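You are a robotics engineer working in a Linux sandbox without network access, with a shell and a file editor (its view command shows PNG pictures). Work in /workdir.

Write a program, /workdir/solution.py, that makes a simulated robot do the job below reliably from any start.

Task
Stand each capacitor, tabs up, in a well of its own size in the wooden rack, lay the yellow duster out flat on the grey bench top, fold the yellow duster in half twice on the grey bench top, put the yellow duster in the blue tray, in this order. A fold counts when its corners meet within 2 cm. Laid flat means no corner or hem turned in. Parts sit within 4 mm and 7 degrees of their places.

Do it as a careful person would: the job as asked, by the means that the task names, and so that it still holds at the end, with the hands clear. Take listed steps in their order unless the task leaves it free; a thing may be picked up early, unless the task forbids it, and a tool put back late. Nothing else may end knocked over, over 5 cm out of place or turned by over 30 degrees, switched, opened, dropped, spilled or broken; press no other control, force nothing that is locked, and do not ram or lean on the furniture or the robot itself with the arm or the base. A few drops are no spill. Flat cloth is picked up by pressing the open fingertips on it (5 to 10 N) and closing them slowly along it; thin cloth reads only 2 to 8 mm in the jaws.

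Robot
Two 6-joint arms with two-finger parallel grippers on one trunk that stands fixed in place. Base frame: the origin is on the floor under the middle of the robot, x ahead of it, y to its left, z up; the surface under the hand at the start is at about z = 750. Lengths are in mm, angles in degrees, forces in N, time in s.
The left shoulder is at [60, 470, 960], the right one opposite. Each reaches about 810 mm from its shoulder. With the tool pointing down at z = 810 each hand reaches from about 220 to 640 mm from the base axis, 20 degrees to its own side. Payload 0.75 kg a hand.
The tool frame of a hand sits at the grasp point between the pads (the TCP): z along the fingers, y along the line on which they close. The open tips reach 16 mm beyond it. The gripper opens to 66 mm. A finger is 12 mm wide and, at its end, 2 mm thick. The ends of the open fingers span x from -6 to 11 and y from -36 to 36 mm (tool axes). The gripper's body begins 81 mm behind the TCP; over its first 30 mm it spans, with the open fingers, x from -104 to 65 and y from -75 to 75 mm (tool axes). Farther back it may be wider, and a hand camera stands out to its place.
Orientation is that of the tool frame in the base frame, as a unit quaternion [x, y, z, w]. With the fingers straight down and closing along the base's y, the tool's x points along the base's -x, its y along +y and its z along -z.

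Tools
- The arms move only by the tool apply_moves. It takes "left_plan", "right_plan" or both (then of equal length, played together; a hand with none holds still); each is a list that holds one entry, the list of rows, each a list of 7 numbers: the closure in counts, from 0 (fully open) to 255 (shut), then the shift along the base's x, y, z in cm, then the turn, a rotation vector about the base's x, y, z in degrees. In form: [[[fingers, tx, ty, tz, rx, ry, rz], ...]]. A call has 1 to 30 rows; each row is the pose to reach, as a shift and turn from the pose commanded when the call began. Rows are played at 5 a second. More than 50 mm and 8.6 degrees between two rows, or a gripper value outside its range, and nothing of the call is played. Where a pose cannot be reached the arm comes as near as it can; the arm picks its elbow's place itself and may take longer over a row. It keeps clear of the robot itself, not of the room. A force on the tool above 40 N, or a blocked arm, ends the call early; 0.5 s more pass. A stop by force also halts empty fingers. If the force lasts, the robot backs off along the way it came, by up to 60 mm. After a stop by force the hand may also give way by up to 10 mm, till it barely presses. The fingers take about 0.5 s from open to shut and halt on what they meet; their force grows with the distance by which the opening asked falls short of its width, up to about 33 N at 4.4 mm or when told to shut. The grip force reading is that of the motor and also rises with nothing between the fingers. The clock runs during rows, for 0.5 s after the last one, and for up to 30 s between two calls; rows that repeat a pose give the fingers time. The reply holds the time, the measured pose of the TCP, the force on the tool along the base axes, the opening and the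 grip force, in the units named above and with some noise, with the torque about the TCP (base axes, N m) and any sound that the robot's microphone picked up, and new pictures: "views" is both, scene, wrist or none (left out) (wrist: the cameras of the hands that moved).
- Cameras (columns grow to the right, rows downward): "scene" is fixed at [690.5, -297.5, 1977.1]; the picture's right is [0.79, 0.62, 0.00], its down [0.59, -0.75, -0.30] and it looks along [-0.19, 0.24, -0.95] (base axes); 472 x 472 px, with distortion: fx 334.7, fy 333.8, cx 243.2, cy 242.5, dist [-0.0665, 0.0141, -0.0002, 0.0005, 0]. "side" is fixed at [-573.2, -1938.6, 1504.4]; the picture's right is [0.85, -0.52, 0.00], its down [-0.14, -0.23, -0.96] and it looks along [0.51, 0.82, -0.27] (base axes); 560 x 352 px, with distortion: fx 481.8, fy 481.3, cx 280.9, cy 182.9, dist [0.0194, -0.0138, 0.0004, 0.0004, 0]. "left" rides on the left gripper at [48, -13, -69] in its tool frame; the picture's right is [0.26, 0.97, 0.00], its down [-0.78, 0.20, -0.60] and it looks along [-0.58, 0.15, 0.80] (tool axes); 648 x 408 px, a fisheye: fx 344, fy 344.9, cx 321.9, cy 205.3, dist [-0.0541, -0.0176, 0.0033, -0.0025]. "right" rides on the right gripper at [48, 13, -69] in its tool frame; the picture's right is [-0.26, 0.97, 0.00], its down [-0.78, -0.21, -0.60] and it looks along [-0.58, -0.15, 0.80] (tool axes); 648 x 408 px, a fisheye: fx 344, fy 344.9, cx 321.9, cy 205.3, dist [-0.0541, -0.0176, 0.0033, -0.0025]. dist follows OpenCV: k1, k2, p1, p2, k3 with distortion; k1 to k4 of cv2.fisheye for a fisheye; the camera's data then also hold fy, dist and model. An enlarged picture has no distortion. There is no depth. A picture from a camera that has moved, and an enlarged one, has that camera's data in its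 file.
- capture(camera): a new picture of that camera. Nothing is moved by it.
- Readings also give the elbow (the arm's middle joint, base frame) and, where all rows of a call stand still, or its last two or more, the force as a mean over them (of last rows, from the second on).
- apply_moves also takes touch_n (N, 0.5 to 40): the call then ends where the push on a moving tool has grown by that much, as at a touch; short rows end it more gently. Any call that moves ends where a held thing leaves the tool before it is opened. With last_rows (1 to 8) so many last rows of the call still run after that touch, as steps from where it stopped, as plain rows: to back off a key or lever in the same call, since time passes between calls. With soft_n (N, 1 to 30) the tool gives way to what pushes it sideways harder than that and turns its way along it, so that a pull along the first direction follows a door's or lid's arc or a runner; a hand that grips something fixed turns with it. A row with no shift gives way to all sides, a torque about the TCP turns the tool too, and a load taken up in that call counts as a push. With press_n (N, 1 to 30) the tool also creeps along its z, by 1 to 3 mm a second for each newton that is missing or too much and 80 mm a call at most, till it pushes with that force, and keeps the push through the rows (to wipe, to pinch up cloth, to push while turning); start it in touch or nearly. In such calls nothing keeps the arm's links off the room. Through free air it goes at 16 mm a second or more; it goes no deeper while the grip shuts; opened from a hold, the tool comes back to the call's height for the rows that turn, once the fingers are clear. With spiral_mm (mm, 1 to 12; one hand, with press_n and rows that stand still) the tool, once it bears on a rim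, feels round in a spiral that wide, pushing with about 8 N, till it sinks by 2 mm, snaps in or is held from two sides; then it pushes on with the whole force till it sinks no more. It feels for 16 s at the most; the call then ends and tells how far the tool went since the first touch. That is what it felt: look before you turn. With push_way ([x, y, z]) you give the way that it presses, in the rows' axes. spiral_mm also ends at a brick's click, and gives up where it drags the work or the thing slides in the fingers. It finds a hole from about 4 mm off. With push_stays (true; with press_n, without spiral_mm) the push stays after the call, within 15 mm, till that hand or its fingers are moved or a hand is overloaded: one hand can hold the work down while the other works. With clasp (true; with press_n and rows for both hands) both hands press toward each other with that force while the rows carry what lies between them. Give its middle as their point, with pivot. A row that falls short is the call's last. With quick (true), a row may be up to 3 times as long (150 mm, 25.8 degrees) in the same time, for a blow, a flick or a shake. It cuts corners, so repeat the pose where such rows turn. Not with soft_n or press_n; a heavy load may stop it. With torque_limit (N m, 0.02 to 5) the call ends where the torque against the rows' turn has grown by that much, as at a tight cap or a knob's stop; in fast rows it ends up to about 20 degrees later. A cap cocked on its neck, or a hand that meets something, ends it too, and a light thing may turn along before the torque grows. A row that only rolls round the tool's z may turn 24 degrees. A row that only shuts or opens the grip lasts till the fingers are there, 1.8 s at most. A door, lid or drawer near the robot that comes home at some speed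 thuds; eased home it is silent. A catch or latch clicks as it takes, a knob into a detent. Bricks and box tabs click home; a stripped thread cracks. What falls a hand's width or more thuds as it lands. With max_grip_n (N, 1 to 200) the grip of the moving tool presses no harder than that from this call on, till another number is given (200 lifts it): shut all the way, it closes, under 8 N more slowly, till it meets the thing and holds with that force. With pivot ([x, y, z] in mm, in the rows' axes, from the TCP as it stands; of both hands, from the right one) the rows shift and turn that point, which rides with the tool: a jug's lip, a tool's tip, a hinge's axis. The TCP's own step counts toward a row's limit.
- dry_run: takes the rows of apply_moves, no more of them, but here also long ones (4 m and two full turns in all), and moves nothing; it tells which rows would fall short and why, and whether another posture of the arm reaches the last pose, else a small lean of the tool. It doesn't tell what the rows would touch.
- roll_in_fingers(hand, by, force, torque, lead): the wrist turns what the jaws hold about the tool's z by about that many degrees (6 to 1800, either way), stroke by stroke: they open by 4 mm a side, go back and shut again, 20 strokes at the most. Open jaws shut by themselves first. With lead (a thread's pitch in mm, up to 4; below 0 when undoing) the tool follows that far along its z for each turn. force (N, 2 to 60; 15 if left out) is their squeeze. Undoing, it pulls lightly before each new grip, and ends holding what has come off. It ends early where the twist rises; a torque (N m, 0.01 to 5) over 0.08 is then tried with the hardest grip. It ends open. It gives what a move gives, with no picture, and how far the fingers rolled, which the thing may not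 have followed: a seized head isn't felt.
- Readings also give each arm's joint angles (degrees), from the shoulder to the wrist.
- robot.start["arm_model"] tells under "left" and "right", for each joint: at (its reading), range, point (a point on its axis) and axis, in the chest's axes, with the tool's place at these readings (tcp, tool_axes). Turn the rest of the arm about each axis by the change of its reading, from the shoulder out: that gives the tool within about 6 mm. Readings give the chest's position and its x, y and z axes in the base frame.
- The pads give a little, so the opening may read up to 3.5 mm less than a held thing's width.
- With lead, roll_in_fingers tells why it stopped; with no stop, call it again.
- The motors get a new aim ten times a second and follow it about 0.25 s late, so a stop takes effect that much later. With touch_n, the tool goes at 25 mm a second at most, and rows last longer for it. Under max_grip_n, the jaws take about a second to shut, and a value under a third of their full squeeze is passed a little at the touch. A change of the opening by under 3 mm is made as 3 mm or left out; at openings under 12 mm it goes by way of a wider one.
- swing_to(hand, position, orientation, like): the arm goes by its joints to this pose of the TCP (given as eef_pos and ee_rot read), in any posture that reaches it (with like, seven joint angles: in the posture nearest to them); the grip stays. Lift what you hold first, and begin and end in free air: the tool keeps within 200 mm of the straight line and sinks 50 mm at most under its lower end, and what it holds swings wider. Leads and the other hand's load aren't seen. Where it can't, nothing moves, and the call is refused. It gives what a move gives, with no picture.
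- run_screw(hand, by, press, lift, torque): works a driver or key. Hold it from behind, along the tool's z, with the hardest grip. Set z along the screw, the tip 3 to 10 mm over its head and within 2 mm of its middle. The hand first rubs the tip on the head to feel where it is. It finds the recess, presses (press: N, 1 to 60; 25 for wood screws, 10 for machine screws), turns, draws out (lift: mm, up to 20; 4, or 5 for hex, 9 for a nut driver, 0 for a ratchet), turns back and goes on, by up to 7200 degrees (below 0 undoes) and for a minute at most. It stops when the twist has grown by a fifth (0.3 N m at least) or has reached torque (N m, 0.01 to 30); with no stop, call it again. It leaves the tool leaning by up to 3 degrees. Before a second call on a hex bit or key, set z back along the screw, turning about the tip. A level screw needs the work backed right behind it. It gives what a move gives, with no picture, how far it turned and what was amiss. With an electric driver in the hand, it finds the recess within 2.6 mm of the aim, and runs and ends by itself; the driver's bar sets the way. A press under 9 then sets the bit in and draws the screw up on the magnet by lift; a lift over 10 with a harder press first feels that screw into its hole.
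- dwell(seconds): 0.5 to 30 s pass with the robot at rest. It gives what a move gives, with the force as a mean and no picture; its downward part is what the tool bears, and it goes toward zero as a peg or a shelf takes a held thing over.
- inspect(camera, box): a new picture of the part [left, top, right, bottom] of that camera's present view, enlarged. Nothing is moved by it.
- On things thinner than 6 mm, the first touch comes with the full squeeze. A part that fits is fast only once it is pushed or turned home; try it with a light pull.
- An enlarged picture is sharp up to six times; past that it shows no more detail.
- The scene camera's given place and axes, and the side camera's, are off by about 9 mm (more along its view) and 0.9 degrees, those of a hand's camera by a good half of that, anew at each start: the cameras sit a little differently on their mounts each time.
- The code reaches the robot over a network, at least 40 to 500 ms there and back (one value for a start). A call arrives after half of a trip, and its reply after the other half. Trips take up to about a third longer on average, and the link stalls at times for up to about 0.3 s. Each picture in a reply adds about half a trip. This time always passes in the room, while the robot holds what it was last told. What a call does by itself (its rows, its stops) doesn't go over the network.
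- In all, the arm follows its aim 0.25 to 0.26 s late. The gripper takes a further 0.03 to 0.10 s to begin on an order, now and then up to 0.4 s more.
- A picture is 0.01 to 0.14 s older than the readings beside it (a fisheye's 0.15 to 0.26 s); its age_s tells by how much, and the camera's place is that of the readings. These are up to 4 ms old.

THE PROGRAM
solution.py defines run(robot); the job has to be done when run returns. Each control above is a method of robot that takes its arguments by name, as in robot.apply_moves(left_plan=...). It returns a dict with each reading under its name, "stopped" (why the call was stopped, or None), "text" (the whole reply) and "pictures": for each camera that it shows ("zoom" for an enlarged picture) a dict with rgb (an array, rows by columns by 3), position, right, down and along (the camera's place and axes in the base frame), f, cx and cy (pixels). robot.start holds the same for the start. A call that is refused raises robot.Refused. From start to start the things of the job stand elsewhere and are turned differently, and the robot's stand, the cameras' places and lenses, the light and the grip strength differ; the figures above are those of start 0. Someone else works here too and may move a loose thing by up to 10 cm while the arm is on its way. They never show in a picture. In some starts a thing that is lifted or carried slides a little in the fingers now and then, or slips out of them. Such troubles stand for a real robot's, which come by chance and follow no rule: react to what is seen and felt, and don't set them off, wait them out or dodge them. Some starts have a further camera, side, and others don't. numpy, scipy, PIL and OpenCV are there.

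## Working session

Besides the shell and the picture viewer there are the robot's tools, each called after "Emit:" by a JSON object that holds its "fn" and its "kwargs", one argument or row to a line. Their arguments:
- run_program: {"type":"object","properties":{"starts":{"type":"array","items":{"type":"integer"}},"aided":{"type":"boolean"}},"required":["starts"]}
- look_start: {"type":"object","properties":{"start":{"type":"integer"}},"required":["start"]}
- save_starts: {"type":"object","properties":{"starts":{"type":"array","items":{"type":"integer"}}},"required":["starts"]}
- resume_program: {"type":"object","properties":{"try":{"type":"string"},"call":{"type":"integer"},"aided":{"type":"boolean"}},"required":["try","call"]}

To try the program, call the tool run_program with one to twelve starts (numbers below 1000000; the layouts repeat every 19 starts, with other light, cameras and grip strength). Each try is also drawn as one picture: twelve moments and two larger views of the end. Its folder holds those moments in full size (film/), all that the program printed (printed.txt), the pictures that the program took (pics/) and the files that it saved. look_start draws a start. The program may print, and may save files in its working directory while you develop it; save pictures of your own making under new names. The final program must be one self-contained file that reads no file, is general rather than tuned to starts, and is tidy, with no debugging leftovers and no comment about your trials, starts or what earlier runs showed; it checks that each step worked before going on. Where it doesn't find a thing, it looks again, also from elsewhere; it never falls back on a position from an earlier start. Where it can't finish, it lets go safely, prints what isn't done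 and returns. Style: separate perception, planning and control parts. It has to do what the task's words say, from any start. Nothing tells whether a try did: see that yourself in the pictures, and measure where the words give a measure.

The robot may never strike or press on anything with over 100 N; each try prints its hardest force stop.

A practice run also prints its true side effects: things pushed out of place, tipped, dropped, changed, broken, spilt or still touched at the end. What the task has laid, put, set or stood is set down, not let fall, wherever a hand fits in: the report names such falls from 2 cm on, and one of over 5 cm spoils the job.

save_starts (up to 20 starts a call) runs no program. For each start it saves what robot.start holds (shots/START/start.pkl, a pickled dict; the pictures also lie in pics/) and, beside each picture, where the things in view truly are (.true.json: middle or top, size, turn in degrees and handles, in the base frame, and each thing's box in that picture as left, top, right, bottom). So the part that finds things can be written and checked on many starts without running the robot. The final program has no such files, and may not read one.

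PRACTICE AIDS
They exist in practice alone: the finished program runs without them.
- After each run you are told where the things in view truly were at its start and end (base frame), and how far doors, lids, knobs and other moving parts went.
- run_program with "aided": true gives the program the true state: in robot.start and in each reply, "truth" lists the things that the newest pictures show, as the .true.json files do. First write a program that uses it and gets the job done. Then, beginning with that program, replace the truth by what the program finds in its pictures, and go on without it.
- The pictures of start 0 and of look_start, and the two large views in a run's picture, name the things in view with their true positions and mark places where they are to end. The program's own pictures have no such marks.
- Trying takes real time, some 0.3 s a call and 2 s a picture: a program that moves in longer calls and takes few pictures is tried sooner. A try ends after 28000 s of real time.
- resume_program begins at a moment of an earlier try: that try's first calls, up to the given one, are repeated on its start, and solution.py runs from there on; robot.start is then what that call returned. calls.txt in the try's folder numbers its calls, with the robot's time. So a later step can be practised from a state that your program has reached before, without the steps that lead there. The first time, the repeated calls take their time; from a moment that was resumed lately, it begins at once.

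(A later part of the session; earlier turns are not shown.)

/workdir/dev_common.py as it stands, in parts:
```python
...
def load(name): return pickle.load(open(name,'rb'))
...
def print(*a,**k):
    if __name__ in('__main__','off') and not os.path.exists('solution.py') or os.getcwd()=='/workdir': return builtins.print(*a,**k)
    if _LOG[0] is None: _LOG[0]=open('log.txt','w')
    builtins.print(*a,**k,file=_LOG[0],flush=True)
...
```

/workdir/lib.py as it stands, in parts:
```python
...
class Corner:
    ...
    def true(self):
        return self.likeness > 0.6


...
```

```bash
cd /workdir && cat src/e_duster.py dev_common.py dev_k0.py dev_k6.py dev_k7.py dev_k8.py dev_k11.py dev_k12.py
```

```text
# ======================================================================================================
# Perception: the duster
# ======================================================================================================

def cloth_colour(rgb):
    return ramp(-blueness(rgb), 0.12, 0.4)


def stripe_colour(rgb):
    return ramp(-shares(rgb)[0], -0.8, -0.6)


@dataclass(eq=False)
class Corner:
    """A corner of the duster's outline; `sides` lead away from it, and `likeness` tells if the pattern suits a true one."""
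    point: np.ndarray
    sides: np.ndarray
    likeness: float

    @property
    def inward(self):
        return unit(self.sides.sum(0))

    @property
    def true(self):
        return self.likeness > 0.6


class Footprint:
    """The duster as it lies on a level, from pictures and their masks; each picture fills in what those before it hide."""

    def __init__(self, pictures, grid):
        self.grid, self.seen = grid, np.zeros(grid.points.shape[:2], bool)
        self.rgb = np.full(grid.points.shape, GREY, np.float32)
        for view, hidden in pictures:
            new = (view.sample(grid.points, ~hidden) > 0.99) & ~self.seen
            self.rgb[new] = view.sample(grid.points, smooth(view.rgb, 0.5))[new]
            self.seen |= new
        cloth = cv2.morphologyEx((cloth_colour(self.rgb) > 0.5).astype(np.uint8), cv2.MORPH_OPEN, np.ones((3, 3)))
        contours = [each for each in cv2.findContours(cloth, cv2.RETR_EXTERNAL, cv2.CHAIN_APPROX_NONE)[0]
                    if cv2.contourArea(each) * grid.step ** 2 > 600 and self._yellow_within(each)]
        self.cloth = cv2.drawContours(np.zeros_like(cloth), contours, -1, 1, cv2.FILLED) > 0
        self.outlines = [grid.point(each[:, 0]) for each in contours]

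    def _yellow_within(self, contour):
        inside = cv2.drawContours(np.zeros(self.seen.shape, np.uint8), [contour], -1, 1, cv2.FILLED) > 0
        return np.mean(blueness(self.rgb[inside]) < -0.42) > 0.2

    @property
    def points(self):
        return self.grid.points[self.cloth]

    @property
    def area(self):
        return self.cloth.sum() * self.grid.step ** 2

    def value(self, image, points):
        return values_at(image, self.grid.cell(points), 0.0)

    def unseen_border(self):
        """Points of the outline at which the duster may go on out of sight."""
        points = np.vstack(self.outlines + [np.zeros((0, 3))])
        return points[self.value(cv2.erode(self.seen.astype(np.uint8), np.ones((5, 5)), borderValue=0), points) < 0.5]

    def _likeness(self, point, sides):
        u, v = np.meshgrid(np.arange(2.0, 64.0), np.arange(2.0, 64.0))
        points = point + u[..., None] * sides[0] + v[..., None] * sides[1]
        shown = self.value(self.cloth, points) > 0.99
        if shown.mean() < 0.6:
            return 0.0
        stripes = self.value(stripe_colour(self.rgb), points)[shown]
        patterns = [smooth(((u + a) % CHECK < STRIPE) | ((v + b) % CHECK < STRIPE), 2.0)[shown]
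                    for a, b in itertools.product((0, STRIPE), repeat=2)]
        return max(unit(stripes - stripes.mean()) @ unit(pattern - pattern.mean()) for pattern in patterns)

    def _corner_at(self, line, index):
        reach = np.linalg.norm(line - line[index], axis=1)
        arms = []
        for way in (-1, 1):
            run = (index + way * np.arange(min(len(line), int(60 / self.grid.step)))) % len(line)
            run = run[:np.argmax(np.r_[reach[run], np.inf] > 32)]
            points = line[run[reach[run] > 6]]
            if len(points) < 8:
                return None
            _, spread, axes = np.linalg.svd(points - points.mean(0), full_matrices=False)
            if spread[1] > 1.3 * np.sqrt(len(points)) or self.value(self.seen, points + 3 * unit(line[index] - line.mean(0))).mean() < 0.6:
                return None
            arms.append((points.mean(0), axes[0] * np.sign(axes[0] @ (points.mean(0) - line[index]))))
        (first, first_way), (second, second_way) = arms
        if abs(first_way @ second_way) > 0.45:
            return None
        sides = np.array([first_way, second_way])
        point = first + first_way * np.linalg.solve((sides * [[1], [-1]]).T[:2], (second - first)[:2])[0]
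        if np.linalg.norm(point - line[index]) > 9 or self.value(self.cloth, (point + 15 * sides.sum(0))[None])[0] < 0.5:
            return None
        return Corner(point, sides, self._likeness(point, sides))

    def corners(self):
        """The outline's square corners, the truest first."""
        found, span = [], int(20 / self.grid.step)
        for line in self.outlines:
            sharpness = np.sum(unit(np.roll(line, span, 0) - line) * unit(np.roll(line, -span, 0) - line), 1)
            for index in np.argsort(-sharpness):
                if sharpness[index] < -0.6:
                    break
                if sharpness[index] >= sharpness.take(np.arange(index - span // 2, index + span // 2), mode='wrap').max():
                    corner = self._corner_at(line, index)
                    if corner is not None and all(flat_distance(corner.point, other.point) > 10 for other in found):
                        found.append(corner)
        return sorted(found, key=lambda corner: -corner.likeness)
import pickle, time, os
np.set_printoptions(precision=2,suppress=True,linewidth=200,sign=' ')
class Spy:
    """Wraps the robot: keeps the newest truth and a log of calls."""
    def __init__(s,robot): s.r=robot; s.start=robot.start; s.Refused=robot.Refused; s.truth={}; s.before=0; s.log=[]; s.last=robot.start; s.t=0; s.note(robot.start)
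    def note(s,r):
        for t in r.get('truth') or []:
            if 'capacitor' in t['name'] and 'rack' not in t['name']: continue
            s.truth[t['name']]=t
        if r.get('truth'): s.all=r['truth']
        s.t=r.get('t',s.t)
    def __getattr__(s,name):
        f=getattr(s.r,name)
        def g(**kw):
            t=time.time(); r=f(**kw); s.note(r); s.last=r
            s.log.append((name,{k:v for k,v in kw.items()},{k:v for k,v in r.items() if k not in('pictures',)},time.time()-t))
            return r
        return g
def save_state(rig,name,**extra):
    r=rig.robot; rig.robot=None
    pickle.dump((rig.__dict__,extra),open(name,'wb')) ; rig.robot=r
def P(p,yaw=0,lean=0,roll=0): return make_pose(p,tool_axes(yaw,lean,roll))
def save_view(v,name): cv2.imwrite(name,np.clip(v.rgb,0,255).astype(np.uint8)[...,::-1])
class _U(pickle.Unpickler):
    def find_class(s,m,n): return globals()[n] if n in globals() and not m.startswith(('numpy','builtins','copyreg','scipy')) else super().find_class(m,n)
class _P(pickle.Pickler):
    def reducer_override(s,o):
        if isinstance(o,type) and globals().get(o.__name__) is o and o.__module__==__name__: return (eval,('__import__("builtins").KLASS["%s"]'%o.__name__,))
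        return NotImplemented
import builtins; builtins.KLASS=globals()
def dump(o,name): _P(open(name,'wb')).dump(o)
def load(name): return pickle.load(open(name,'rb'))
def save_state(rig,name,**extra):
    spy=rig.robot; d=dict(rig.__dict__); d.pop('robot')
    n=getattr(spy,'before',0)+len(spy.log); dump((d,extra,n),name+'.pkl'); print('STATE',name,'call',n,'t',spy.t,'real',round(sum(l[3] for l in spy.log)))
def load_state(robot,name):
    d,extra,n=load(name); rig=Rig.__new__(Rig); rig.__dict__.update(d)
    if robot is not None: rig.robot=Spy(robot); rig.robot.before=n
    return rig,extra
_LOG=[None]
def print(*a,**k):
    if __name__ in('__main__','off') and not os.path.exists('solution.py') or os.getcwd()=='/workdir': return builtins.print(*a,**k)
    if _LOG[0] is None: _LOG[0]=open('log.txt','w')
    builtins.print(*a,**k,file=_LOG[0],flush=True)
FMT={}
def trace(*names):
    for n in names:
        def mk(f,n):
            def g(*a,**k):
                try: r=f(*a,**k)
                except Trouble as e:
                    print(' ',n,'TROUBLE',e,'call',SPY.before+len(SPY.log),'t',SPY.t); raise
                print(' ',n,'call',SPY.before+len(SPY.log),'t',SPY.t,FMT.get(n,lambda r,a:'')(r,a)); return r
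            return g
        globals()[n]=mk(globals()[n],n)
TIP=np.array([2.,0,16])
def tp(p,yaw=0,lean=0,roll=0):
    a=tool_axes(yaw,lean,roll); return make_pose(np.asarray(p,float)-a@TIP,a)
def tipof(arm): return carry(arm.pose,TIP)
def begin(robot,path):
    global SPY,rig,room,L,R,E
    rig,E=load_state(robot,'/workdir/runs/'+path+'.pkl'); SPY=rig.robot; room=E['room']; L,R=rig.arms
    return rig
def gauge():
    if 'T' not in E:
        rig.overview(); rk=SPY.truth['wooden capacitor rack']; tr=SPY.truth['blue tray']
        a=np.array(rk['centre'][:2])-tr['centre'][:2]; b=room.rack[:2,3]-room.tray[:2,3]
        dy=bearing(b)-bearing(a); E['T']=level_pose(*room.rack[:2,3],0,dy)@inverse(level_pose(*rk['centre'][:2],0,0)); print('gauge',pose_change(E['T']))
    return E['T']
def corners(tag='',centre=(450,60),rad=300,side=False):
    T=gauge(); v=rig.overview(at_height(np.array(centre)+circle(rad,8)[0][:,:2],750.)); d=SPY.truth['yellow duster']; c=carry(T,np.array(d['own_corners']))
    print(tag,'call',SPY.before+len(SPY.log),'t',SPY.t,'corners',c.round().astype(int).tolist(),'open',d['lies_open'],'top',d['top_z'],'L',tipof(L).round(),L.opening,'R',tipof(R).round(),R.opening)
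    if side: SPY.inspect(camera='side',box=side if side is not True else [150,60,430,340])
    return c
def note(tag):
    r=SPY.last; print('   ',tag,'t',r.get('t'),'stopped',r.get('stopped'),*[f"{s[0]} op {r.get(s+'_gripper_width')} gf {r.get(s+'_gripper_force')} F {r.get(s+'_wrist_force')} tip {tipof(getattr(rig,s)).round(1)}" for s in('left','right')])
def pinch(spec,opening=36,over=6,rows=6,look=True):
    """spec: arm->(xy,yaw,lean)"""
    for a in spec: a.closure=closure_for(opening)
    at=lambda z:{a:[tp(at_height(np.asarray(p,float)[:2],750+z+5*np.sin(np.radians(abs(l)))),y,l)] for a,(p,y,l) in spec.items()}
    rig.move(at(60)); 
    if look: [rig.look(a) for a in spec]
    rig.move(at(8),speed=100); rig.move(at(-over),speed=30,free=False); note('pressed')
    if look: [rig.look(a) for a in spec]
    rig.grip({a:0 for a in spec},rows=rows); note('closed')
    if SPY.last['stopped']: print(SPY.last['text'])
    if look: [rig.look(a) for a in spec]
def save(name): save_state(rig,name,**E)
def rel(arms,rows,**o):
    """raw rows relative to the command: rows=[(closure,dx,dy,dz mm)]"""
    r=rig._call('apply_moves',**{a.side+'_plan':[[[float(c),x/10,y/10,z/10,0,0,0] for c,x,y,z in rows]] for a in arms},**o)
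    for a in arms: a.command=None; a.closure=rows[-1][0]
    return r
def ppinch(spec,opening=36,press=7,rows=5,look=True,hover=60):
    for a in spec: a.closure=closure_for(opening)
    at=lambda z:{a:[tp(at_height(np.asarray(s[0],float)[:2],750+z+5*np.sin(np.radians(abs(s[2])))),*s[1:])] for a,s in spec.items()}
    rig.move(at(hover)); rig.move(at(10),speed=100); rig.move(at(1),speed=30,free=False); note('touch')
    c0=closure_for(opening)
    rel(spec,[(c0,0,0,0)]*5,press_n=press,push_way=[0,0,-1]); note('pressed')
    if look: [rig.look(a) for a in spec]
    rel(spec,[(c,0,0,0) for c in np.linspace(c0,255,rows+1)[1:]],press_n=press,push_way=[0,0,-1]); note('closed')
    if SPY.last['stopped']: print(SPY.last['text'])
    if look: [rig.look(a) for a in spec]
    rel(spec,[(255,0,0,12),(255,0,0,25)]); note('lifted')
PLAYS=[]
_play0=Rig._play
def _play(s,arms,rows,closures=None,**o):
    r=_play0(s,arms,rows,closures,**o)
    for a in arms:
        if a.command is not None: PLAYS.append((a.side,a.model.chain.backward(a.command,a.joints),a.joints,r[a.side+'_wrist_force'],r[a.side+'_wrist_torque']))
    return r
Rig._play=_play
def save(name): save_state(rig,name,**E); dump(PLAYS,'plays.pkl')
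def qpinch(spec,opening=30,over=12,rows=4,look=False,hover=50):
    for a in spec: a.closure=closure_for(opening)
    at=lambda z:{a:[tp(at_height(np.asarray(s[0],float)[:2],752+z+5*np.sin(np.radians(abs(s[2])))),*s[1:])] for a,s in spec.items()}
    rig.move(at(hover)); rig.move(at(6),speed=100); rig.move(at(-over),speed=30,free=False); note('pressed')
    if look: [rig.look(a) for a in spec]
    rig.grip({a:0 for a in spec},rows=rows); note('closed')
    if SPY.last['stopped']: print(SPY.last['text'])
    if look: [rig.look(a) for a in spec]
    rig.move(at(15),speed=60,free=False)
def low(xy,z,yaw,lean,roll=0):
    """pose whose lowest finger edge is at (xy,z)"""
    a=tool_axes(yaw,lean,roll); return make_pose(np.r_[xy[:2],z]-a@(TIP+[5*np.clip(lean/10,-1,1),0,0]),a)
def jpinch(spec,opening=24,force=8,rows=3,look=False,hover=40,z=751.5,lift=15):
    for a in spec: a.closure=closure_for(opening)
    at=lambda h:{a:low(s[0],z+h,*s[1:]) for a,s in spec.items()}
    ls=lambda d:{a:[p] for a,p in d.items()}
    rig.move(ls(at(hover))); rig.move(ls(at(3)),speed=80); note('over')
    rig.press(at(0),force); note('pressed')
    if look: [rig.look(a) for a in spec]
    rig.grip({a:0 for a in spec},rows=rows); note('closed')
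    if SPY.last['stopped']: print(SPY.last['text'])
    if look: [rig.look(a) for a in spec]
    rig.move(ls(at(lift)),speed=60,free=False); note('lifted')
def ls(d): return {a:[p] for a,p in d.items()}
def kpinch(spec,opening=44,force=4,look=False,hover=40,z=751.5,lift=15,slide=1.0):
    """spec: arm->(inner finger xy, outward unit vec, yaw, lean)"""
    for a in spec: a.closure=closure_for(opening)
    at=lambda h,o:{a:low(s[0]+s[1]*(opening/2+slide*(o-opening)/2),z+h,*s[2:]) for a,s in spec.items()}
    rig.move(ls(at(hover,opening))); rig.move(ls(at(3,opening)),speed=80)
    rig.press({a:[p]*3 for a,p in at(0,opening).items()},force); note('pressed')
    if look: [rig.look(a) for a in spec]
    os_=list(np.arange(opening-5,11,-5))+[0,0,0,0]
    rig.press({a:[at(0,o)[a] for o in os_] for a in spec},force,os_); note('closed')
    if SPY.last['stopped']: print(SPY.last['stopped'])
    if look: [rig.look(a) for a in spec]
    rig.move(ls(at(lift,0)),speed=60,free=False); note('lifted')
def near_pair(c):
    i=np.argsort(c[:,0])[:2]; i=i[np.argsort(c[i,1])]; return c[i[0]],c[i[1]]
def far_pair(c):
    i=np.argsort(c[:,0])[2:]; i=i[np.argsort(c[i,1])]; return c[i[0]],c[i[1]]
def both(path,w,y0=20,**k):
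    rig.move({a:[tp((x,y0+s*(w/2+dw),z),-s*yaw,l) for x,z,yaw,l,dw in path] for a,s in((L,1),(R,-1))},free=False,**k)
def away():
    rig.move({a:[lifted(a.pose,60),resting_pose(a.side)] for a in(L,R)})
def edge_pinch(c,opening=40,side=7,depth=9,lean=8,**k):
    r,l=near_pair(c); e=unit(at_height(l-r,0)); n=np.cross(e,UP); yaw=np.degrees(bearing(n))
    a,b=r+e*(side+opening)+n*depth,l-e*(side+opening)+n*depth
    kpinch({R:(a,-e,yaw+5,lean),L:(b,e,yaw-5,lean)},opening=opening,**k)
    return np.linalg.norm(a-b)
def bis_pinch(c,opening=32,d=8,**k):
    r,l=near_pair(c); e=unit(at_height(l-r,0)); n=np.cross(e,UP); yaw=np.degrees(bearing(n))
    a,b=r+unit(n+e)*(d+opening),l+unit(n-e)*(d+opening)
    kpinch({R:(a,-unit(n+e),yaw+135,9),L:(b,-unit(n-e),yaw-135,9)},opening=opening,**k)
    return np.linalg.norm(a-b)
def spinch(spec,opening=46,force=6,rows=3,look=False,lift=20):
    """spec arm->(xy,yaw,lean)"""
    for a in spec: a.closure=closure_for(opening)
    at=lambda h:{a:low(s[0],751.5+h,*s[1:]) for a,s in spec.items()}
    rig.move(ls(at(45))); rig.move(ls(at(3)),speed=80)
    rig.press({a:[p]*3 for a,p in at(0).items()},force); note('pressed')
    if look: [rig.look(a) for a in spec]
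    rig.grip({a:0 for a in spec},rows=rows); note('closed')
    if look: [rig.look(a) for a in spec]
    rig.move(ls(at(lift)),speed=60,free=False); note('lifted')
def two(rows,**k):
    rig.move({R:[tp(*r) for r,l in rows],L:[tp(*l) for r,l in rows]},free=False,**k)
def wpinch(spec,opening=64,force=6,step=5,look=False,lift=20):
    arms=list(spec)
    for a in spec: a.closure=closure_for(opening)
    at=lambda h:{a:low(s[0],751.5+h,*s[1:]) for a,s in spec.items()}
    rig.move(ls(at(45))); rig.move(ls(at(3)),speed=80)
    rig.press({a:[p]*3 for a,p in at(0).items()},force); note('pressed')
    if look: [rig.look(a) for a in spec]
    for k in range(3):
        os_=list(np.arange(opening-step,11,-step))+[0]
        rig.press({a:[p]*len(os_) for a,p in at(0).items()},force,os_); note('closed')
        if not SPY.last['stopped']: break
        opening=min(a.opening for a in arms)
    if look: [rig.look(a) for a in spec]
    rig.move(ls(at(lift)),speed=60,free=False); note('lifted')
def quiet():
    T=gauge(); SPY.capture(camera='scene'); return carry(T,np.array(SPY.truth['yellow duster']['own_corners']))
def close(a,at,force,os_):
    for k in range(3):
        rig.press({a:[at(0)]*len(os_)},force,os_)
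        if not SPY.last['stopped']: break
        print('      stop',a.opening); os_=[o for o in os_ if o<a.opening-2] or [0]
def test(a,depth,y,yaw,lean,opening,force,mode,lift=45):
    c0=quiet(); lo=c0[[3,2]]; up=c0[[0,1]]
    x=min(np.interp(y,lo[:,1],lo[:,0]),np.interp(y,up[:,1],up[:,0]))-depth
    at=lambda h:low((x,y),751.5+h,yaw,lean)
    a.closure=closure_for(opening); rig.go(a,at(30)); rig.go(a,at(3),speed=80); rig.press({a:[at(0)]*3},force); t0=SPY.t
    if mode=='fast': close(a,at,force,[0])
    elif mode=='n':
        rel([a],[(closure_for(opening),0,0,0)]*5,press_n=8,push_way=[0,0,-1]); rel([a],[(c,0,0,0) for c in np.linspace(a.closure,255,9)[1:]],press_n=8,push_way=[0,0,-1])
    else: close(a,at,force,list(np.arange(opening-5,11,-5))+[0])
    o=[a.opening]
    if mode=='re':
        close(a,at,force,[20]); close(a,at,force,[0]); o.append(a.opening)
    if mode=='air':
        close(a,at,force,[20]); rig.go(a,at(0),free=False); rig.grip({a:0}); o.append(a.opening)
    rig._call('dwell',seconds=1.5); o.append(a.opening)
    t1=SPY.t; c1=quiet()
    try: rig.go(a,at(lift),speed=60,free=False)
    except Trouble as e: print(e)
    c2=quiet(); o.append(a.opening); rig.look(a)
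    print((round(x),y),yaw,'op',opening,'F',force,mode,'t',round(t1-t0,1),'reads',o,'gf',a.grip_force,'close',np.linalg.norm(c1-c0,axis=1).round(),'lift',np.linalg.norm(c2-c1,axis=1).round(),'call',SPY.before+len(SPY.log))
    rig.go(a,at(3),speed=60,free=False); rig.press({a:[at(0)]*2},force); rig.press({a:[at(0)]*4},force,list(np.linspace(14,opening,4))); rig.go(a,at(30),free=False)
def ticket():
    import glob
    for i in range(100):
        try: os.close(os.open('/tmp/ticket_%d'%i,os.O_CREAT|os.O_EXCL)); return i
        except FileExistsError: pass
def zoom(a):
    rig.look(a,carry(a.pose,box_surface((-25,-38,0),(25,38,16),100)))
def xpinch(a,xy,yaw,lean,opening,force,mode):
    at=lambda h:low(xy,751.5+h,yaw,lean)
    pr=lambda f,os_:rig.press({a:[at(0)]*len(os_)},f,os_)
    c0=quiet()
    a.closure=closure_for(opening); rig.go(a,at(45)); rig.go(a,at(3),speed=80)
    pr(force,[opening]*3); note('pressed'); zoom(a)
    def cl(f,os_):
        for k in range(3):
            pr(f,os_)
            if not SPY.last['stopped']: break
            os_=[o for o in os_ if o<a.opening-2] or [os_[-1]]
        note('closed to %s'%os_[-1]); zoom(a); print('      moved',(quiet()-c0).round().astype(int)[:,:2].tolist())
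    if mode=='fast':
        cl(force,[0]); pr(2,[0]*3); note('eased'); pr(-1,[0]*3); note('eased'); zoom(a)
    if mode=='air':
        cl(force,[opening-10]); cl(force,[24]); rig.go(a,at(2),free=False); note('up'); zoom(a); rig.grip({a:0}); note('shut'); zoom(a)
    for h in (4,10,40):
        try: rig.go(a,at(h),speed=20,free=False)
        except Trouble as e: print(e)
        note('lifted %s'%h); zoom(a)
    print('      moved',(quiet()-c0).round().astype(int)[:,:2].tolist())
def run(robot):
    begin(robot,'033_start13/folded')
    i=ticket(); spec=[(60,9,'fast'),(60,7,'air')][i%2]; print(i,spec)
    rig.go(L,low((400,250),900,-90,0),low((455,21),860,-178,-4))
    xpinch(L,(457,21),-180,-4,*spec)
def gpinch(spec,opening=60,force=9,look=False,lift=12):
    arms=list(spec)
    for a in spec: a.closure=closure_for(opening)
    at=lambda h:{a:low(s[0],751.5+h,*s[1:]) for a,s in spec.items()}
    rig.move(ls(at(45))); rig.move(ls(at(3)),speed=80)
    rig.press({a:[p]*3 for a,p in at(0).items()},force); note('pressed')
    for k in range(3):
        rig.press({a:[p] for a,p in at(0).items()},force,[0]); note('closed')
        if not SPY.last['stopped']: break
    if look: [zoom(a) for a in spec]
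    for f in (2,-1): rig.press({a:[p]*3 for a,p in at(0).items()},f); note('eased %s'%f)
    try: rig.move(ls(at(lift)),speed=20,free=False)
    except Trouble as e: print(e)
    note('lifted')
def run(robot):
    begin(robot,'033_start13/folded')
    y=21
    gpinch({L:((457,y),-4,3),R:((297,y),0,22)},look=True); corners('LR')
    if min(L.opening,R.opening)<1 or not 2.8<L.opening<6: return
    fold2()
```

```bash
cd /workdir && cat dev_k15.py dev_k17.py dev_k18.py dev_k19.py lg.sh
```

```text
def show(tag,**k):
    c=corners(tag,**k); print('    spread',round(max(np.linalg.norm(a-b) for a in c for b in c))); return c
def straddle(a,edge,out,lean,depth,gap,bias,force=9,rows=1,lift=25):
    """edge point, outward unit; the closing axis is `out`"""
    op=depth+gap; mid=np.asarray(edge,float)[:2]+out[:2]*(gap-depth)/2
    yaws=[np.degrees(bearing(out))+s for s in(90,-90)]; want=np.degrees(bearing(np.r_[mid,0]-a.model.chain.shoulder))
    yaw=min(yaws,key=lambda y:abs(wrapped(np.radians(y-want))))
    roll=bias*(1 if tool_axes(yaw)[:2,1]@out[:2]<0 else -1)
    at=lambda h:low(mid,751.5+h,yaw,lean,roll)
    print('   outer finger lower by',round(float((at(0)[:3,1]*np.sign(at(0)[:2,1]@out[:2]))[2]*-op),1))
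    a.closure=closure_for(op); rig.go(a,at(45)); rig.go(a,at(4),speed=80); rig.press({a:[at(0)]*3},force); zoom(a)
    os_=list(np.linspace(op,0,rows+1)[1:])
    for k in range(3):
        rig.press({a:[at(0)]*len(os_)},force,os_); os_=[0]
        if not SPY.last['stopped']: break
    o=[a.opening]; zoom(a)
    for f in (2,-1): rig.press({a:[at(0)]*3},f)
    o.append(a.opening)
    try: rig.go(a,at(lift),speed=40,free=False)
    except Trouble as e: print(e)
    o.append(a.opening); zoom(a); print(a.side,np.round(edge),depth,gap,bias,'reads',o,a.grip_force)
    return at
def run(robot):
    begin(robot,'033_start13/folded')
    X=np.array([1.,0,0])
    for a,y,lean,depth,bias in ((L,125,8,26,6),(R,-95,8,38,6),(L,20,10,20,8)):
        c=quiet(); x=np.interp(y,c[[3,2],1],c[[3,2],0]) if y!=20 else 472
        at=straddle(a,(x,y),X,lean,depth,6,bias); print((quiet()-c).round().tolist())
        rig.go(a,shifted(at(6),(depth/2,0,0)),free=False); rig.grip({a:20}); rig.go(a,shifted(at(50),(depth,0,0)),resting_pose(a.side))
    corners('end',centre=(380,30),rad=190)
def show(tag,**k):
    c=corners(tag,**k); print('    spread',round(max(np.linalg.norm(a-b) for a in c for b in c))); return c
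def spinch2(spec,opening=44,force=7,rows=5,lift=12):
    """spec: arm->(start xy,end xy,yaw,lean)"""
    for a in spec: a.closure=closure_for(opening)
    at=lambda h,t:{a:low(np.asarray(s[0])[:2]*(1-t)+t*np.asarray(s[1])[:2],751.5+h,*s[2:]) for a,s in spec.items()}
    rig.move(ls(at(45,0))); rig.move(ls(at(3,0)),speed=80)
    rig.press({a:[p]*3 for a,p in at(0,0).items()},force); note('pressed')
    ts=list(np.linspace(0,1,rows+1)[1:])+[1,1]; os_=[opening]+list(np.linspace(opening,12,rows+1)[1:])+[0]
    rig.press({a:[at(0,t)[a] for t in ts] for a in spec},force,os_); note('closed')
    if SPY.last['stopped']: rig.press(ls(at(0,1)),force,[0]); note('closed')
    for f in (2,-1): rig.press({a:[p]*3 for a,p in at(0,1).items()},f)
    rig.move(ls(at(lift,1)),speed=40,free=False); note('lifted')
def unpinch(spec,opening=44,force=4,rows=5,extra=0.5):
    at=lambda h,t:{a:low(np.asarray(s[0])[:2]*(1-t)+t*np.asarray(s[1])[:2],751.5+h,*s[2:]) for a,s in spec.items()}
    rig.move(ls(at(3,0)),speed=60,free=False)
    rig.press({a:[p]*3 for a,p in at(0,0).items()},force); note('pressed')
    ts=list(np.linspace(0,1+extra,rows+2)[1:])+[1+extra]*2; os_=list(np.linspace(8,opening,rows+1)[1:])+[opening]*3
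    rig.press({a:[at(0,t)[a] for t in ts] for a in spec},force,os_); note('opened')
    rig.press({a:[a.pose]*2 for a in spec},0)
    rig.move({a:[lifted(a.pose,40)] for a in spec},free=False)
def fold1(c):
    r0,l0=near_pair(c); r1,l1=far_pair(c)
    mr,ml=(r0+r1)/2,(l0+l1)/2; e=unit(at_height(ml-mr,0)); n=np.cross(e,UP); yaw=np.degrees(bearing(e))
    a,b=mr+13*e+3*n,ml-13*e+3*n
    gpinch({R:(a,yaw,12),L:(b,yaw-180,12)},opening=50,force=7)
    w=np.linalg.norm(tipof(L)-tipof(R)); print('w',w)
    both([(490,945,90,25,3)],w,y0=25,speed=110); corners('up')
    both([(470,918,90,25,3),(430,885,90,25,3),(335,800,90,20,3),(303,768,90,15,2),(295,762,90,15,2)],w,y0=25,speed=110); note('down')
    rig.grip({L:30,R:30},rows=1); away()
    return corners('folded',centre=(380,30),rad=190)

def stretch(pl,pr,amount,force=2,opening=40,drag=0):
    d=unit(np.array(pl[0],float)-pr[0])*amount/2; g=np.array([drag,0.])
    at=lambda h,s=0:{L:low(np.array(pl[0])+s*(d+g),751.5+h,*pl[1:]),R:low(np.array(pr[0])+s*(g-d),751.5+h,*pr[1:])}
    L.closure=R.closure=closure_for(opening); rig.move(ls(at(40))); rig.move(ls(at(3)),speed=80); rig.press({a:[p]*3 for a,p in at(0).items()},force); p0=[tipof(a) for a in(L,R)]
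    rig.press({a:[at(0,s)[a] for s in list(np.linspace(0,1,7)[1:])+[1,1]] for a in(L,R)},force); note('stretched'); print('   moved',[(tipof(a)-p).round(1) for a,p in zip((L,R),p0)])
    rig.move({a:[lifted(a.pose,40)] for a in(L,R)},free=False)
def run(robot):
    begin(robot,'023_start13/flat')
    stretch(((625,135),-25,28),((628,-92),30,28),45); stretch(((340,125),-5,10),((340,-85),5,10),0,drag=-48)
    c=quiet(); r,l=far_pair(c); print(c.round()); e=unit(at_height(l-r,0)); n=np.cross(e,UP); yaw=np.degrees(bearing(n))
    side,op,depth=10,44,13
    spinch2({R:(r+e*(side+op/2)-n*depth,r+e*(side+op)-n*depth,12,35),L:(l-e*(side+op/2)-n*depth,l-e*(side+op)-n*depth,-12,35)},op)
    w=np.linalg.norm(tipof(L)-tipof(R)); print('w',w); y0=22
    both([(560,880,12,45,2),(420,1060,12,60,3),(272,1150,12,70,3)],w,y0=y0); note('hang'); print(quiet().round())
    both([(290,1110,12,70,3),(370,1050,12,70,3),(590,1030,12,70,3)],w,y0=y0,speed=200); corners('stroke')
    both([(560,1100,12,72,3),(500,1150,12,72,3),(272,1150,12,70,3)],w,y0=y0,speed=200); print(quiet().round()); save('hang')
    both([(282,1118,12,70,3),(312,1080,12,70,3),(440,945,12,60,3),(565,805,12,42,3),(597,768,12,36,2),(606,760,12,35,2)],w,y0=y0,speed=130); note('down')
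    corners('down')
    unpinch({a:((603,y0+s*w/2),(607,y0+s*(w+op)/2),-s*12,35) for a,s in((L,1),(R,-1))},op)
    print(quiet().round())
    stretch(((590,140),-25,28),((590,-96),30,28),25,drag=45); away(); c=corners('dragged'); save('dragged')
    c=fold1(c); save('folded')
    y=c[:,1].mean(); x=c[:,0].min()
    gpinch({L:((min(x-14,457),y),-4,3),R:((297,y),0,22)}); corners('LR')
    if min(L.opening,R.opening)<1: return
    fold2(); show('end',centre=(380,30),rad=150)
def fold1_away(c):
    r0,l0=near_pair(c); r1,l1=far_pair(c)
    mr,ml=(r0+r1)/2,(l0+l1)/2; e=unit(at_height(ml-mr,0)); n=np.cross(e,UP); yaw=np.degrees(bearing(e))
    a,b=mr+13*e,ml-13*e
    gpinch({R:(a,yaw,12),L:(b,yaw-180,12)},opening=50,force=7)
    w=np.linalg.norm(tipof(L)-tipof(R)); print('w',w)
    both([(450,860,90,20,2),(400,950,90,25,3),(272,955,90,25,3)],w,y0=25,speed=110); corners('up')
    both([(274,945,90,25,3),(292,918,90,25,3),(330,885,90,25,3),(423,800,90,20,3),(455,768,90,15,2),(463,762,90,15,2)],w,y0=25,speed=110)
    rig.grip({L:30,R:30},rows=1); away()
    return corners('folded',centre=(380,30),rad=190)
def lay2(y0,s,xr,xl):
    def row(y,z):
        t=np.clip((60-y)/100,0,1)
        return (((xr,y,z),10*(1-t),25-3*t,20-10*t if y<120 else 20),((xl,y,z),0,2,-12*t))
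    two([row(y0,910)],speed=110); c=quiet(); print('  hang',(c-(0,y0,750)).round().tolist()); rig.look(L)
    two([row(y0+s*d,z) for d,z in((15,878),(50,845),(105,795),(135,770),(143,765))],speed=100)
    c=quiet(); print('  laid',s,c.round().tolist(),'spread',round(max(np.linalg.norm(a-b) for a in c for b in c)))
    return row
def run(robot):
    begin(robot,'053_start13/dragged')
    c=fold1_away(quiet()); save('folded')
    y=c[:,1].mean(); x=c[:,0].max()
    gpinch({L:((460,y),-4,3),R:((x+14,y),0,22)}); corners('LR')
    if min(L.opening,R.opening)<1: return
    xr,xl=tipof(R)[0]-2,tipof(L)[0]
    two([(((xr,30,905),10,22,10),((xl,30,905),-10,5,-5))],speed=110)
    row=lay2(135,-1,xr,xl); two([row(60,850),row(100,910)],speed=100)
    row=lay2(-5,1,xr,xl)
    rig.grip({L:30,R:30},rows=1); away(); show('end',centre=(380,60),rad=150)
def state(tag):
    c=quiet(); print(tag,c.round().astype(int).tolist(),'spread',round(max(np.linalg.norm(a-b) for a in c for b in c)),L.opening,R.opening,SPY.last.get('stopped')); return c
def row(y,z,xr=297,xl=453):
    t=np.clip((60-y)/100,0,1)
    return (((xr,y,z),10*(1-t),25-3*t,20-10*t),((xl,y,z),0,2+5*t,-17*t))
def quick(rows):
    arms=[R,L]
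    for a in arms: rig.know_command(a)
    cmds=[[a.model.chain.pose(j) for j in a.aims_along(a.joints_along([tp(*r[i]) for r in rows]))[0]] for i,a in enumerate(arms)]
    r=rig._play(arms,list(zip(*cmds)),quick=True); print('   quick',r['stopped'],r['t'])
def turned(x,z,ang,y=20):
    h=heading(np.radians(ang))*78; m=np.array([x,y,z],float)
    return ((m-h,ang,24,0),(m+h,ang,0,0))
def run(robot):
    begin(robot,'053_start13/folded')
    gpinch({L:((457,24),-4,3),R:((297,24),0,22)}); state('LR')
    if min(L.opening,R.opening)<1: return
    two([row(24,905),row(-5,910)],speed=110); state('hang')
    two([row(-5+d,z) for d,z in((15,878),(50,845),(105,795),(135,770),(143,765))],speed=100); state('plus')
    two([row(90,850),row(120,905),row(150,900)],speed=100); rig._call('dwell',seconds=1.5); state('hang')
    quick([row(60,872),row(-10,815),row(-25,785),row(-25,785)]); state('quick')
    two([row(-28,765)],speed=60); state('quick down'); corners('q',centre=(380,40),rad=150)
    two([row(20,850),row(40,915)],speed=100); state('hang')
    two([turned(360,915,30),turned(320,915,60),turned(280,915,85),turned(225,915,88)],speed=110); state('turned')
    two([turned(226,845,88)],speed=80); state('in gap')
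    two([turned(270,800,88),turned(330,770,88),turned(405,765,88)],speed=100); state('scraped')
    rig.grip({L:30,R:30},rows=1); away(); show('end',centre=(350,20),rad=150)
#!/bin/bash
# lg.sh run : compact log
date; cut -c1-${2:-210} runs/$1/log.txt | sed 's/ gf [0-9.]* F \[[^]]*\]//g; s/ stopped None//; s/  */ /g'
```

```bash
cd /workdir && ./lg.sh 053_start13 260 | grep -v "pressed\|closed\|eased" ; ./lg.sh 054_start13 260 | grep -v "pressed\|closed\|eased"; ./lg.sh 055_start13 260 | grep -v "pressed\|closed\|eased"; ls runs | tail -12
```

```text
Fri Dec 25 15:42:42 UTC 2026
 stretched t 605.1 l op 39.4 tip [ 625.7 144.5 755. ] r op 39.2 tip [ 628.2 -100.7 753.7]
 moved [array([-2.1, 11.2, -0.5]), array([ -1.6, -10.8, -0.2])]
 stretched t 615.6 l op 38.9 tip [ 301.7 122.9 752.8] r op 39.4 tip [301.2 -85.1 751.7]
 moved [array([-42.8, -2.2, -0.1]), array([-44.2, -1.5, -0.2])]
[[ 614. -127. 751.]
 [ 611. 160. 751.]
 [ 230. 167. 733.]
 [ 229. -123. 730.]]
 lifted t 635.5 l op 2.7 tip [ 603. 103.4 767.2] r op 2.4 tip [603.1 -72.5 765. ]
w 175.87092512896677
 hang t 640.2 l op 2.7 tip [ 272.6 111.8 1149.6] r op 2.4 tip [ 270.9 -68.7 1148.4]
[[ 289. -71. 1136.]
 [ 287. 127. 1141.]
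 [ 250. 158. 780.]
 [ 255. -131. 784.]]
stroke call 389 t 643.8 corners [[608, -70, 1016], [604, 126, 1020], [419, 169, 751], [411, -122, 760]] open 0.47 top 1045.0 L [ 589. 111. 1028.] 2.7 R [ 589. -68. 1028.] 2.4
[[ 291. -73. 1138.]
 [ 287. 126. 1139.]
 [ 262. 152. 777.]
 [ 260. -136. 787.]]
STATE hang call 391 t 647.3 real 82
 down t 652.9 l op 2.7 tip [ 606.2 111. 759.5] r op 2.4 tip [605.1 -66.9 761.9]
down call 393 t 652.9 corners [[616, -81, 751], [615, 128, 751], [239, 181, 750], [227, -114, 750]] open 0.93 top 775.0 L [ 606. 111. 759.] 2.7 R [605. -67. 762.] 2.4
 opened t 658.2 l op 43.5 tip [ 608.7 130.7 756.3] r op 43.2 tip [605.6 -87.8 754.2]
[[ 621. -127. 751.]
 [ 624. 167. 753.]
 [ 242. 181. 751.]
 [ 228. -113. 750.]]
 stretched t 668.6 l op 40.0 tip [ 633.3 144.8 755.8] r op 39.4 tip [631.4 -99.9 754.1]
 moved [array([ 38.9, 7.2, 0.2]), array([38.7, -4.7, 0.1])]
dragged call 406 t 675.7 corners [[657, -131, 751], [663, 165, 752], [269, 175, 751], [262, -117, 760]] open 1.0 top 761.0 L [ 258. 502. 1021.] 40.2 R [ 277. -440. 1003.] 39.7
STATE dragged call 406 t 675.7 real 125
 lifted t 694.3 l op 2.7 tip [ 467.5 151.1 766. ] r op 2.4 tip [ 462.1 -105.9 762.3]
w 257.1113737849759
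up call 415 t 697.4 corners [[487, -121, 761], [488, 167, 766], [484, 167, 762], [477, -122, 765]] open 0.05 top 961.0 L [ 487. 154. 947.] 2.7 R [ 489. -107. 942.] 2.4
 down t 701.8 l op 3.0 tip [ 295.2 152.7 763.5] r op 2.2 tip [ 295.7 -104.1 761.8]
folded call 419 t 708.0 corners [[479, -122, 751], [476, 173, 753], [474, 173, 751], [471, -124, 751]] open 0.51 top 768.0 L [ 257. 499. 1024.] 30.0 R [ 277. -440. 1001.] 30.2
STATE folded call 419 t 708.0 real 183
 lifted t 726.7 l op 3.0 tip [ 459.1 21.9 765.1] r op 3.5 tip [ 302.1 24.4 763.3]
LR call 427 t 726.7 corners [[484, -101, 751], [484, 146, 753], [482, 146, 751], [477, -105, 751]] open 0.45 top 782.0 L [ 459. 22. 765.] 3.0 R [ 302. 24. 763.] 3.5
 up t 730.8 l op 3.0 tip [ 452.9 133.6 911.9] r op 3.5 tip [ 297. 135.4 909.8]
up call 429 t 730.8 corners [[478, 118, 783], [472, 153, 785], [472, 152, 781], [464, 144, 778]] open 0.08 top 928.0 L [ 453. 134. 912.] 3.0 R [ 297. 135. 910.] 3.5
STATE up call 432 t 730.8 real 281
 down t 735.4 l op 3.0 tip [451.5 -7.5 762.6] r op 3.5 tip [296.1 -7. 766.1]
down call 434 t 735.4 corners [[482, 92, 753], [473, 120, 755], [475, 119, 751], [466, 114, 751]] open 0.24 top 783.0 L [451. -8. 763.] 3.0 R [296. -7. 766.] 3.5
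STATE down call 436 t 735.4 real 310
folded call 439 t 742.5 corners [[482, 93, 754], [473, 121, 755], [475, 120, 751], [466, 114, 751]] open 0.26 top 772.0 L [ 258. 499. 1021.] 30.0 R [ 278. -441. 1004.] 30.5
STATE folded2 call 440 t 742.5 real 320
end call 441 t 742.5 corners [[482, 93, 754], [473, 121, 755], [475, 120, 751], [466, 114, 751]] open 0.26 top 772.0 L [ 258. 499. 1021.] 30.0 R [ 278. -441. 1004.] 30.5
 spread 29
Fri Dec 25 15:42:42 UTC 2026
 lifted t 694.8 l op 2.4 tip [ 465.5 150.9 766. ] r op 2.4 tip [ 459.1 -106.2 763. ]
w 257.1898117764669
up call 416 t 699.1 corners [[275, -126, 784], [268, 162, 776], [266, 166, 772], [243, -119, 782]] open 0.06 top 972.0 L [ 272. 155. 955.] 2.4 R [ 272. -105. 954.] 2.4
folded call 420 t 709.0 corners [[300, -132, 753], [293, 166, 751], [279, 168, 752], [286, -126, 762]] open 0.5 top 767.0 L [ 259. 499. 1024.] 30.5 R [ 278. -442. 1003.] 30.2
STATE folded call 420 t 709.0 real 66
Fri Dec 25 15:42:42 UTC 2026
 lifted t 726.9 l op 3.8 tip [ 458.7 22. 768.1] r op 3.5 tip [ 301.4 25. 765.4]
LR [[480, -102, 751], [482, 144, 753], [481, 144, 751], [474, -104, 751]] spread 248 3.8 3.5 None
hang [[479, -11, 781], [471, 13, 780], [472, 12, 778], [472, -3, 776]] spread 25 3.5 3.5 None
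plus [[470, 6, 751], [472, 26, 751], [470, 19, 752], [471, 19, 754]] spread 20 3.8 3.5 None
hang [[475, 142, 773], [470, 166, 774], [471, 162, 772], [467, 149, 769]] spread 25 3.5 3.5 None
 quick None 741.7
quick [[480, 79, 753], [463, 100, 760], [467, 97, 755], [465, 96, 753]] spread 28 3.5 3.5 None
quick down [[484, 74, 752], [469, 98, 759], [473, 95, 755], [471, 94, 753]] spread 29 3.5 3.5 None
q call 439 t 743.6 corners [[485, 73, 752], [470, 98, 759], [474, 95, 755], [471, 93, 753]] open 0.25 top 784.0 L [453. -28. 768.] 3.5 R [297. -28. 765.] 3.5
hang [[478, 39, 792], [472, 72, 792], [473, 64, 789], [464, 56, 784]] spread 34 3.5 3.5 None
turned [[237, 118, 787], [190, 116, 794], [195, 118, 793], [201, 103, 785]] spread 48 3.5 3.2 None
in gap [[235, 116, 716], [195, 115, 722], [201, 117, 720], [205, 102, 712]] spread 40 3.5 3.2 None
scraped [[298, 125, 751], [282, 119, 758], [284, 122, 754], [282, 116, 753]] spread 18 3.5 3.5 None
end call 450 t 764.2 corners [[298, 125, 751], [282, 119, 759], [284, 122, 755], [281, 116, 754]] open 0.26 top 770.0 L [ 260. 499. 1027.] 30.5 R [ 279. -441. 1002.] 30.5
 spread 19
046_start13
047_start13
048_start13
049_start13
050_start13
051_start13
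052_start13
053_start13
054_start13
055_start13
056_start13
057_start13
```

```bash
cd /workdir && ls shots/2/pics shots/13/pics; python3 - <<'E'
import cv2,glob
fs=[f for s in (2,8,10,11,16,17,18) for f in glob.glob(f'shots/{s}/pics/*side.png')][:2]+glob.glob('shots/2/pics/*scene.png')+glob.glob('shots/10/pics/*scene.png')
print(fs)
E
cat dev_k16.py | tail -30; cat dev_k9.py
```

```text
shots/13/pics:
000_left.json
000_left.png
000_left.true.json
000_right.json
000_right.png
000_right.true.json
000_scene.json
000_scene.png
000_scene.true.json
000_side.json
000_side.png
000_side.true.json

shots/2/pics:
000_left.json
000_left.png
000_left.true.json
000_right.json
000_right.png
000_right.true.json
000_scene.json
000_scene.png
000_scene.true.json
000_side.json
000_side.png
000_side.true.json
['shots/2/pics/000_side.png', 'shots/8/pics/000_side.png', 'shots/2/pics/000_scene.png', 'shots/10/pics/000_scene.png']
def show(tag,**k):
    c=corners(tag,**k); print('    spread',round(max(np.linalg.norm(a-b) for a in c for b in c))); return c
def stretch(pl,pr,amount,force=2,opening=40):
    """pl,pr=(xy,yaw,lean)"""
    d=unit(np.array(pl[0],float)-pr[0])*amount/2
    at=lambda h,s=0:{L:low(np.array(pl[0])+s*d,751.5+h,*pl[1:]),R:low(np.array(pr[0])-s*d,751.5+h,*pr[1:])}
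    L.closure=R.closure=closure_for(opening); rig.move(ls(at(40))); rig.move(ls(at(3)),speed=80); rig.press({a:[p]*3 for a,p in at(0).items()},force); p0=[tipof(a) for a in(L,R)]
    rig.press({a:[at(0,s)[a] for s in list(np.linspace(0,1,7)[1:])+[1,1]] for a in(L,R)},force); note('stretched'); print('   moved',[(tipof(a)-p).round(1) for a,p in zip((L,R),p0)])
    rig.move({a:[lifted(a.pose,40)] for a in(L,R)},free=False)
def run(robot):
    begin(robot,'023_start13/flat')
    c=corners('start')
    stretch(((625,135),-25,28),((628,-92),30,28),45)
    c=corners('stretched'); save('stretched')
    r0,l0=near_pair(c); r1,l1=far_pair(c)
    mr,ml=(r0+r1)/2,(l0+l1)/2; e=unit(at_height(ml-mr,0)); n=np.cross(e,UP); yaw=np.degrees(bearing(e))
    a,b=mr+13*e,ml-13*e
    gpinch({R:(a,yaw,12),L:(b,yaw-180,12)},opening=50,force=7)
    w=np.linalg.norm(tipof(L)-tipof(R)); print('w',w)
    both([(440,860,90,20,2),(360,950,90,25,3),(268,955,90,25,3)],w,y0=25,speed=110); note('up'); corners('up',side=True)
    both([(270,945,90,25,3),(288,918,90,25,3),(328,885,90,25,3),(423,800,90,20,3),(455,768,90,15,2),(463,762,90,15,2)],w,y0=25,speed=110); note('down')
    rig.grip({L:30,R:30},rows=1); away()
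    c=corners('folded',centre=(380,30),rad=190); save('folded')
    y=c[:,1].mean(); x=c[:,0].max()
    gpinch({L:((460,y),-4,3),R:((x+15,y),0,22)}); corners('LR')
    if min(L.opening,R.opening)<1: return
    fold2(); show('end',centre=(380,30),rad=150)
def fpinch(spec,opening=50,force=9,look=False,lift=20):
    arms=list(spec)
    for a in spec: a.closure=closure_for(opening)
    at=lambda h:{a:low(s[0],751.5+h,*s[1:]) for a,s in spec.items()}
    rig.move(ls(at(45))); rig.move(ls(at(3)),speed=80)
    rig.press({a:[p]*3 for a,p in at(0).items()},force); note('pressed')
    for k in range(3):
        rig.press({a:[p] for a,p in at(0).items()},force,[0]); note('closed')
        if not SPY.last['stopped']: break
    if look: [rig.look(a) for a in spec]
    try: rig.move(ls(at(lift)),speed=60,free=False)
    except Trouble as e: print(e)
    note('lifted')
def fold2():
    two([(((295,30,905),10,22,10),((452,30,905),-10,5,-5)),(((295,135,910),10,25,20),((452,135,910),0,0,0))],speed=110); note('up')
    c=corners('up',side=[220,130,380,290]); [rig.look(a) for a in(L,R)]; save('up')
    two([(((295,120,878),10,25,20),((452,120,878),0,0,0)),
(((295,85,845),10,25,15),((452,85,845),0,0,0)),
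(((295,30,795),5,22,10),((452,30,795),0,2,-5)),
(((295,0,770),0,22,10),((452,0,770),0,2,-10)),
(((295,-8,765),0,22,10),((452,-8,765),0,2,-12))],speed=100); note('down')
    c=corners('down',centre=(380,30),rad=190); [rig.look(a) for a in(L,R)]; save('down')
    rig.grip({L:30,R:30},rows=1); away()
    c=corners('folded',side=[220,130,380,290],centre=(380,30),rad=190); save('folded2')
```

```bash
cd /workdir && python3 - <<'E'
import cv2
a=cv2.imread('shots/2/pics/000_side.png'); b=cv2.imread('shots/8/pics/000_side.png'); c=cv2.imread('shots/10/pics/000_scene.png')
import numpy as np
r=lambda i:cv2.resize(i,(int(i.shape[1]*440/i.shape[0]),440))
cv2.imwrite('v/a.png',np.hstack([r(a),r(c)]))
E
python3 -c "
import json;d=json.load(open('/workdir/shots/2/pics/000_scene.true.json'))
for t in (d if isinstance(d,list) else d.get('things',d)): 
    if 'capac' not in t['name'] : print(t)"
```

```text
{'name': 'yellow duster', 'centre': [381.0, 66.0, 768.0], 'corners': [[296.0, 163.0, 752.0], [278.0, 13.0, 765.0], [519.0, 37.0, 763.0], [485.0, 117.0, 766.0]], 'top_z': 810.0, 'own_corners': [[467.0, 90.0, 751.0], [519.0, 37.0, 763.0], [248.0, 75.0, 752.0], [349.0, 164.0, 751.0]], 'lies_open': 0.26, 'box': [169, 171, 229, 246]}
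{'name': 'grey bench top', 'top': [550.0, 115.0, 750.0], 'size': [1040.0, 680.0], 'yaw': 90.0}
{'name': 'duster tray', 'top': [400.0, -250.0, 754.0], 'size': [224.0, 274.0], 'yaw': -90.0}
{'name': 'blue tray', 'centre': [400.0, -250.0, 765.0], 'size': [230.0, 280.0, 30.0], 'yaw': -90.0, 'tilt': 0, 'foot_top_z': [750.0, 780.0], 'box': [74, 218, 177, 325]}
```

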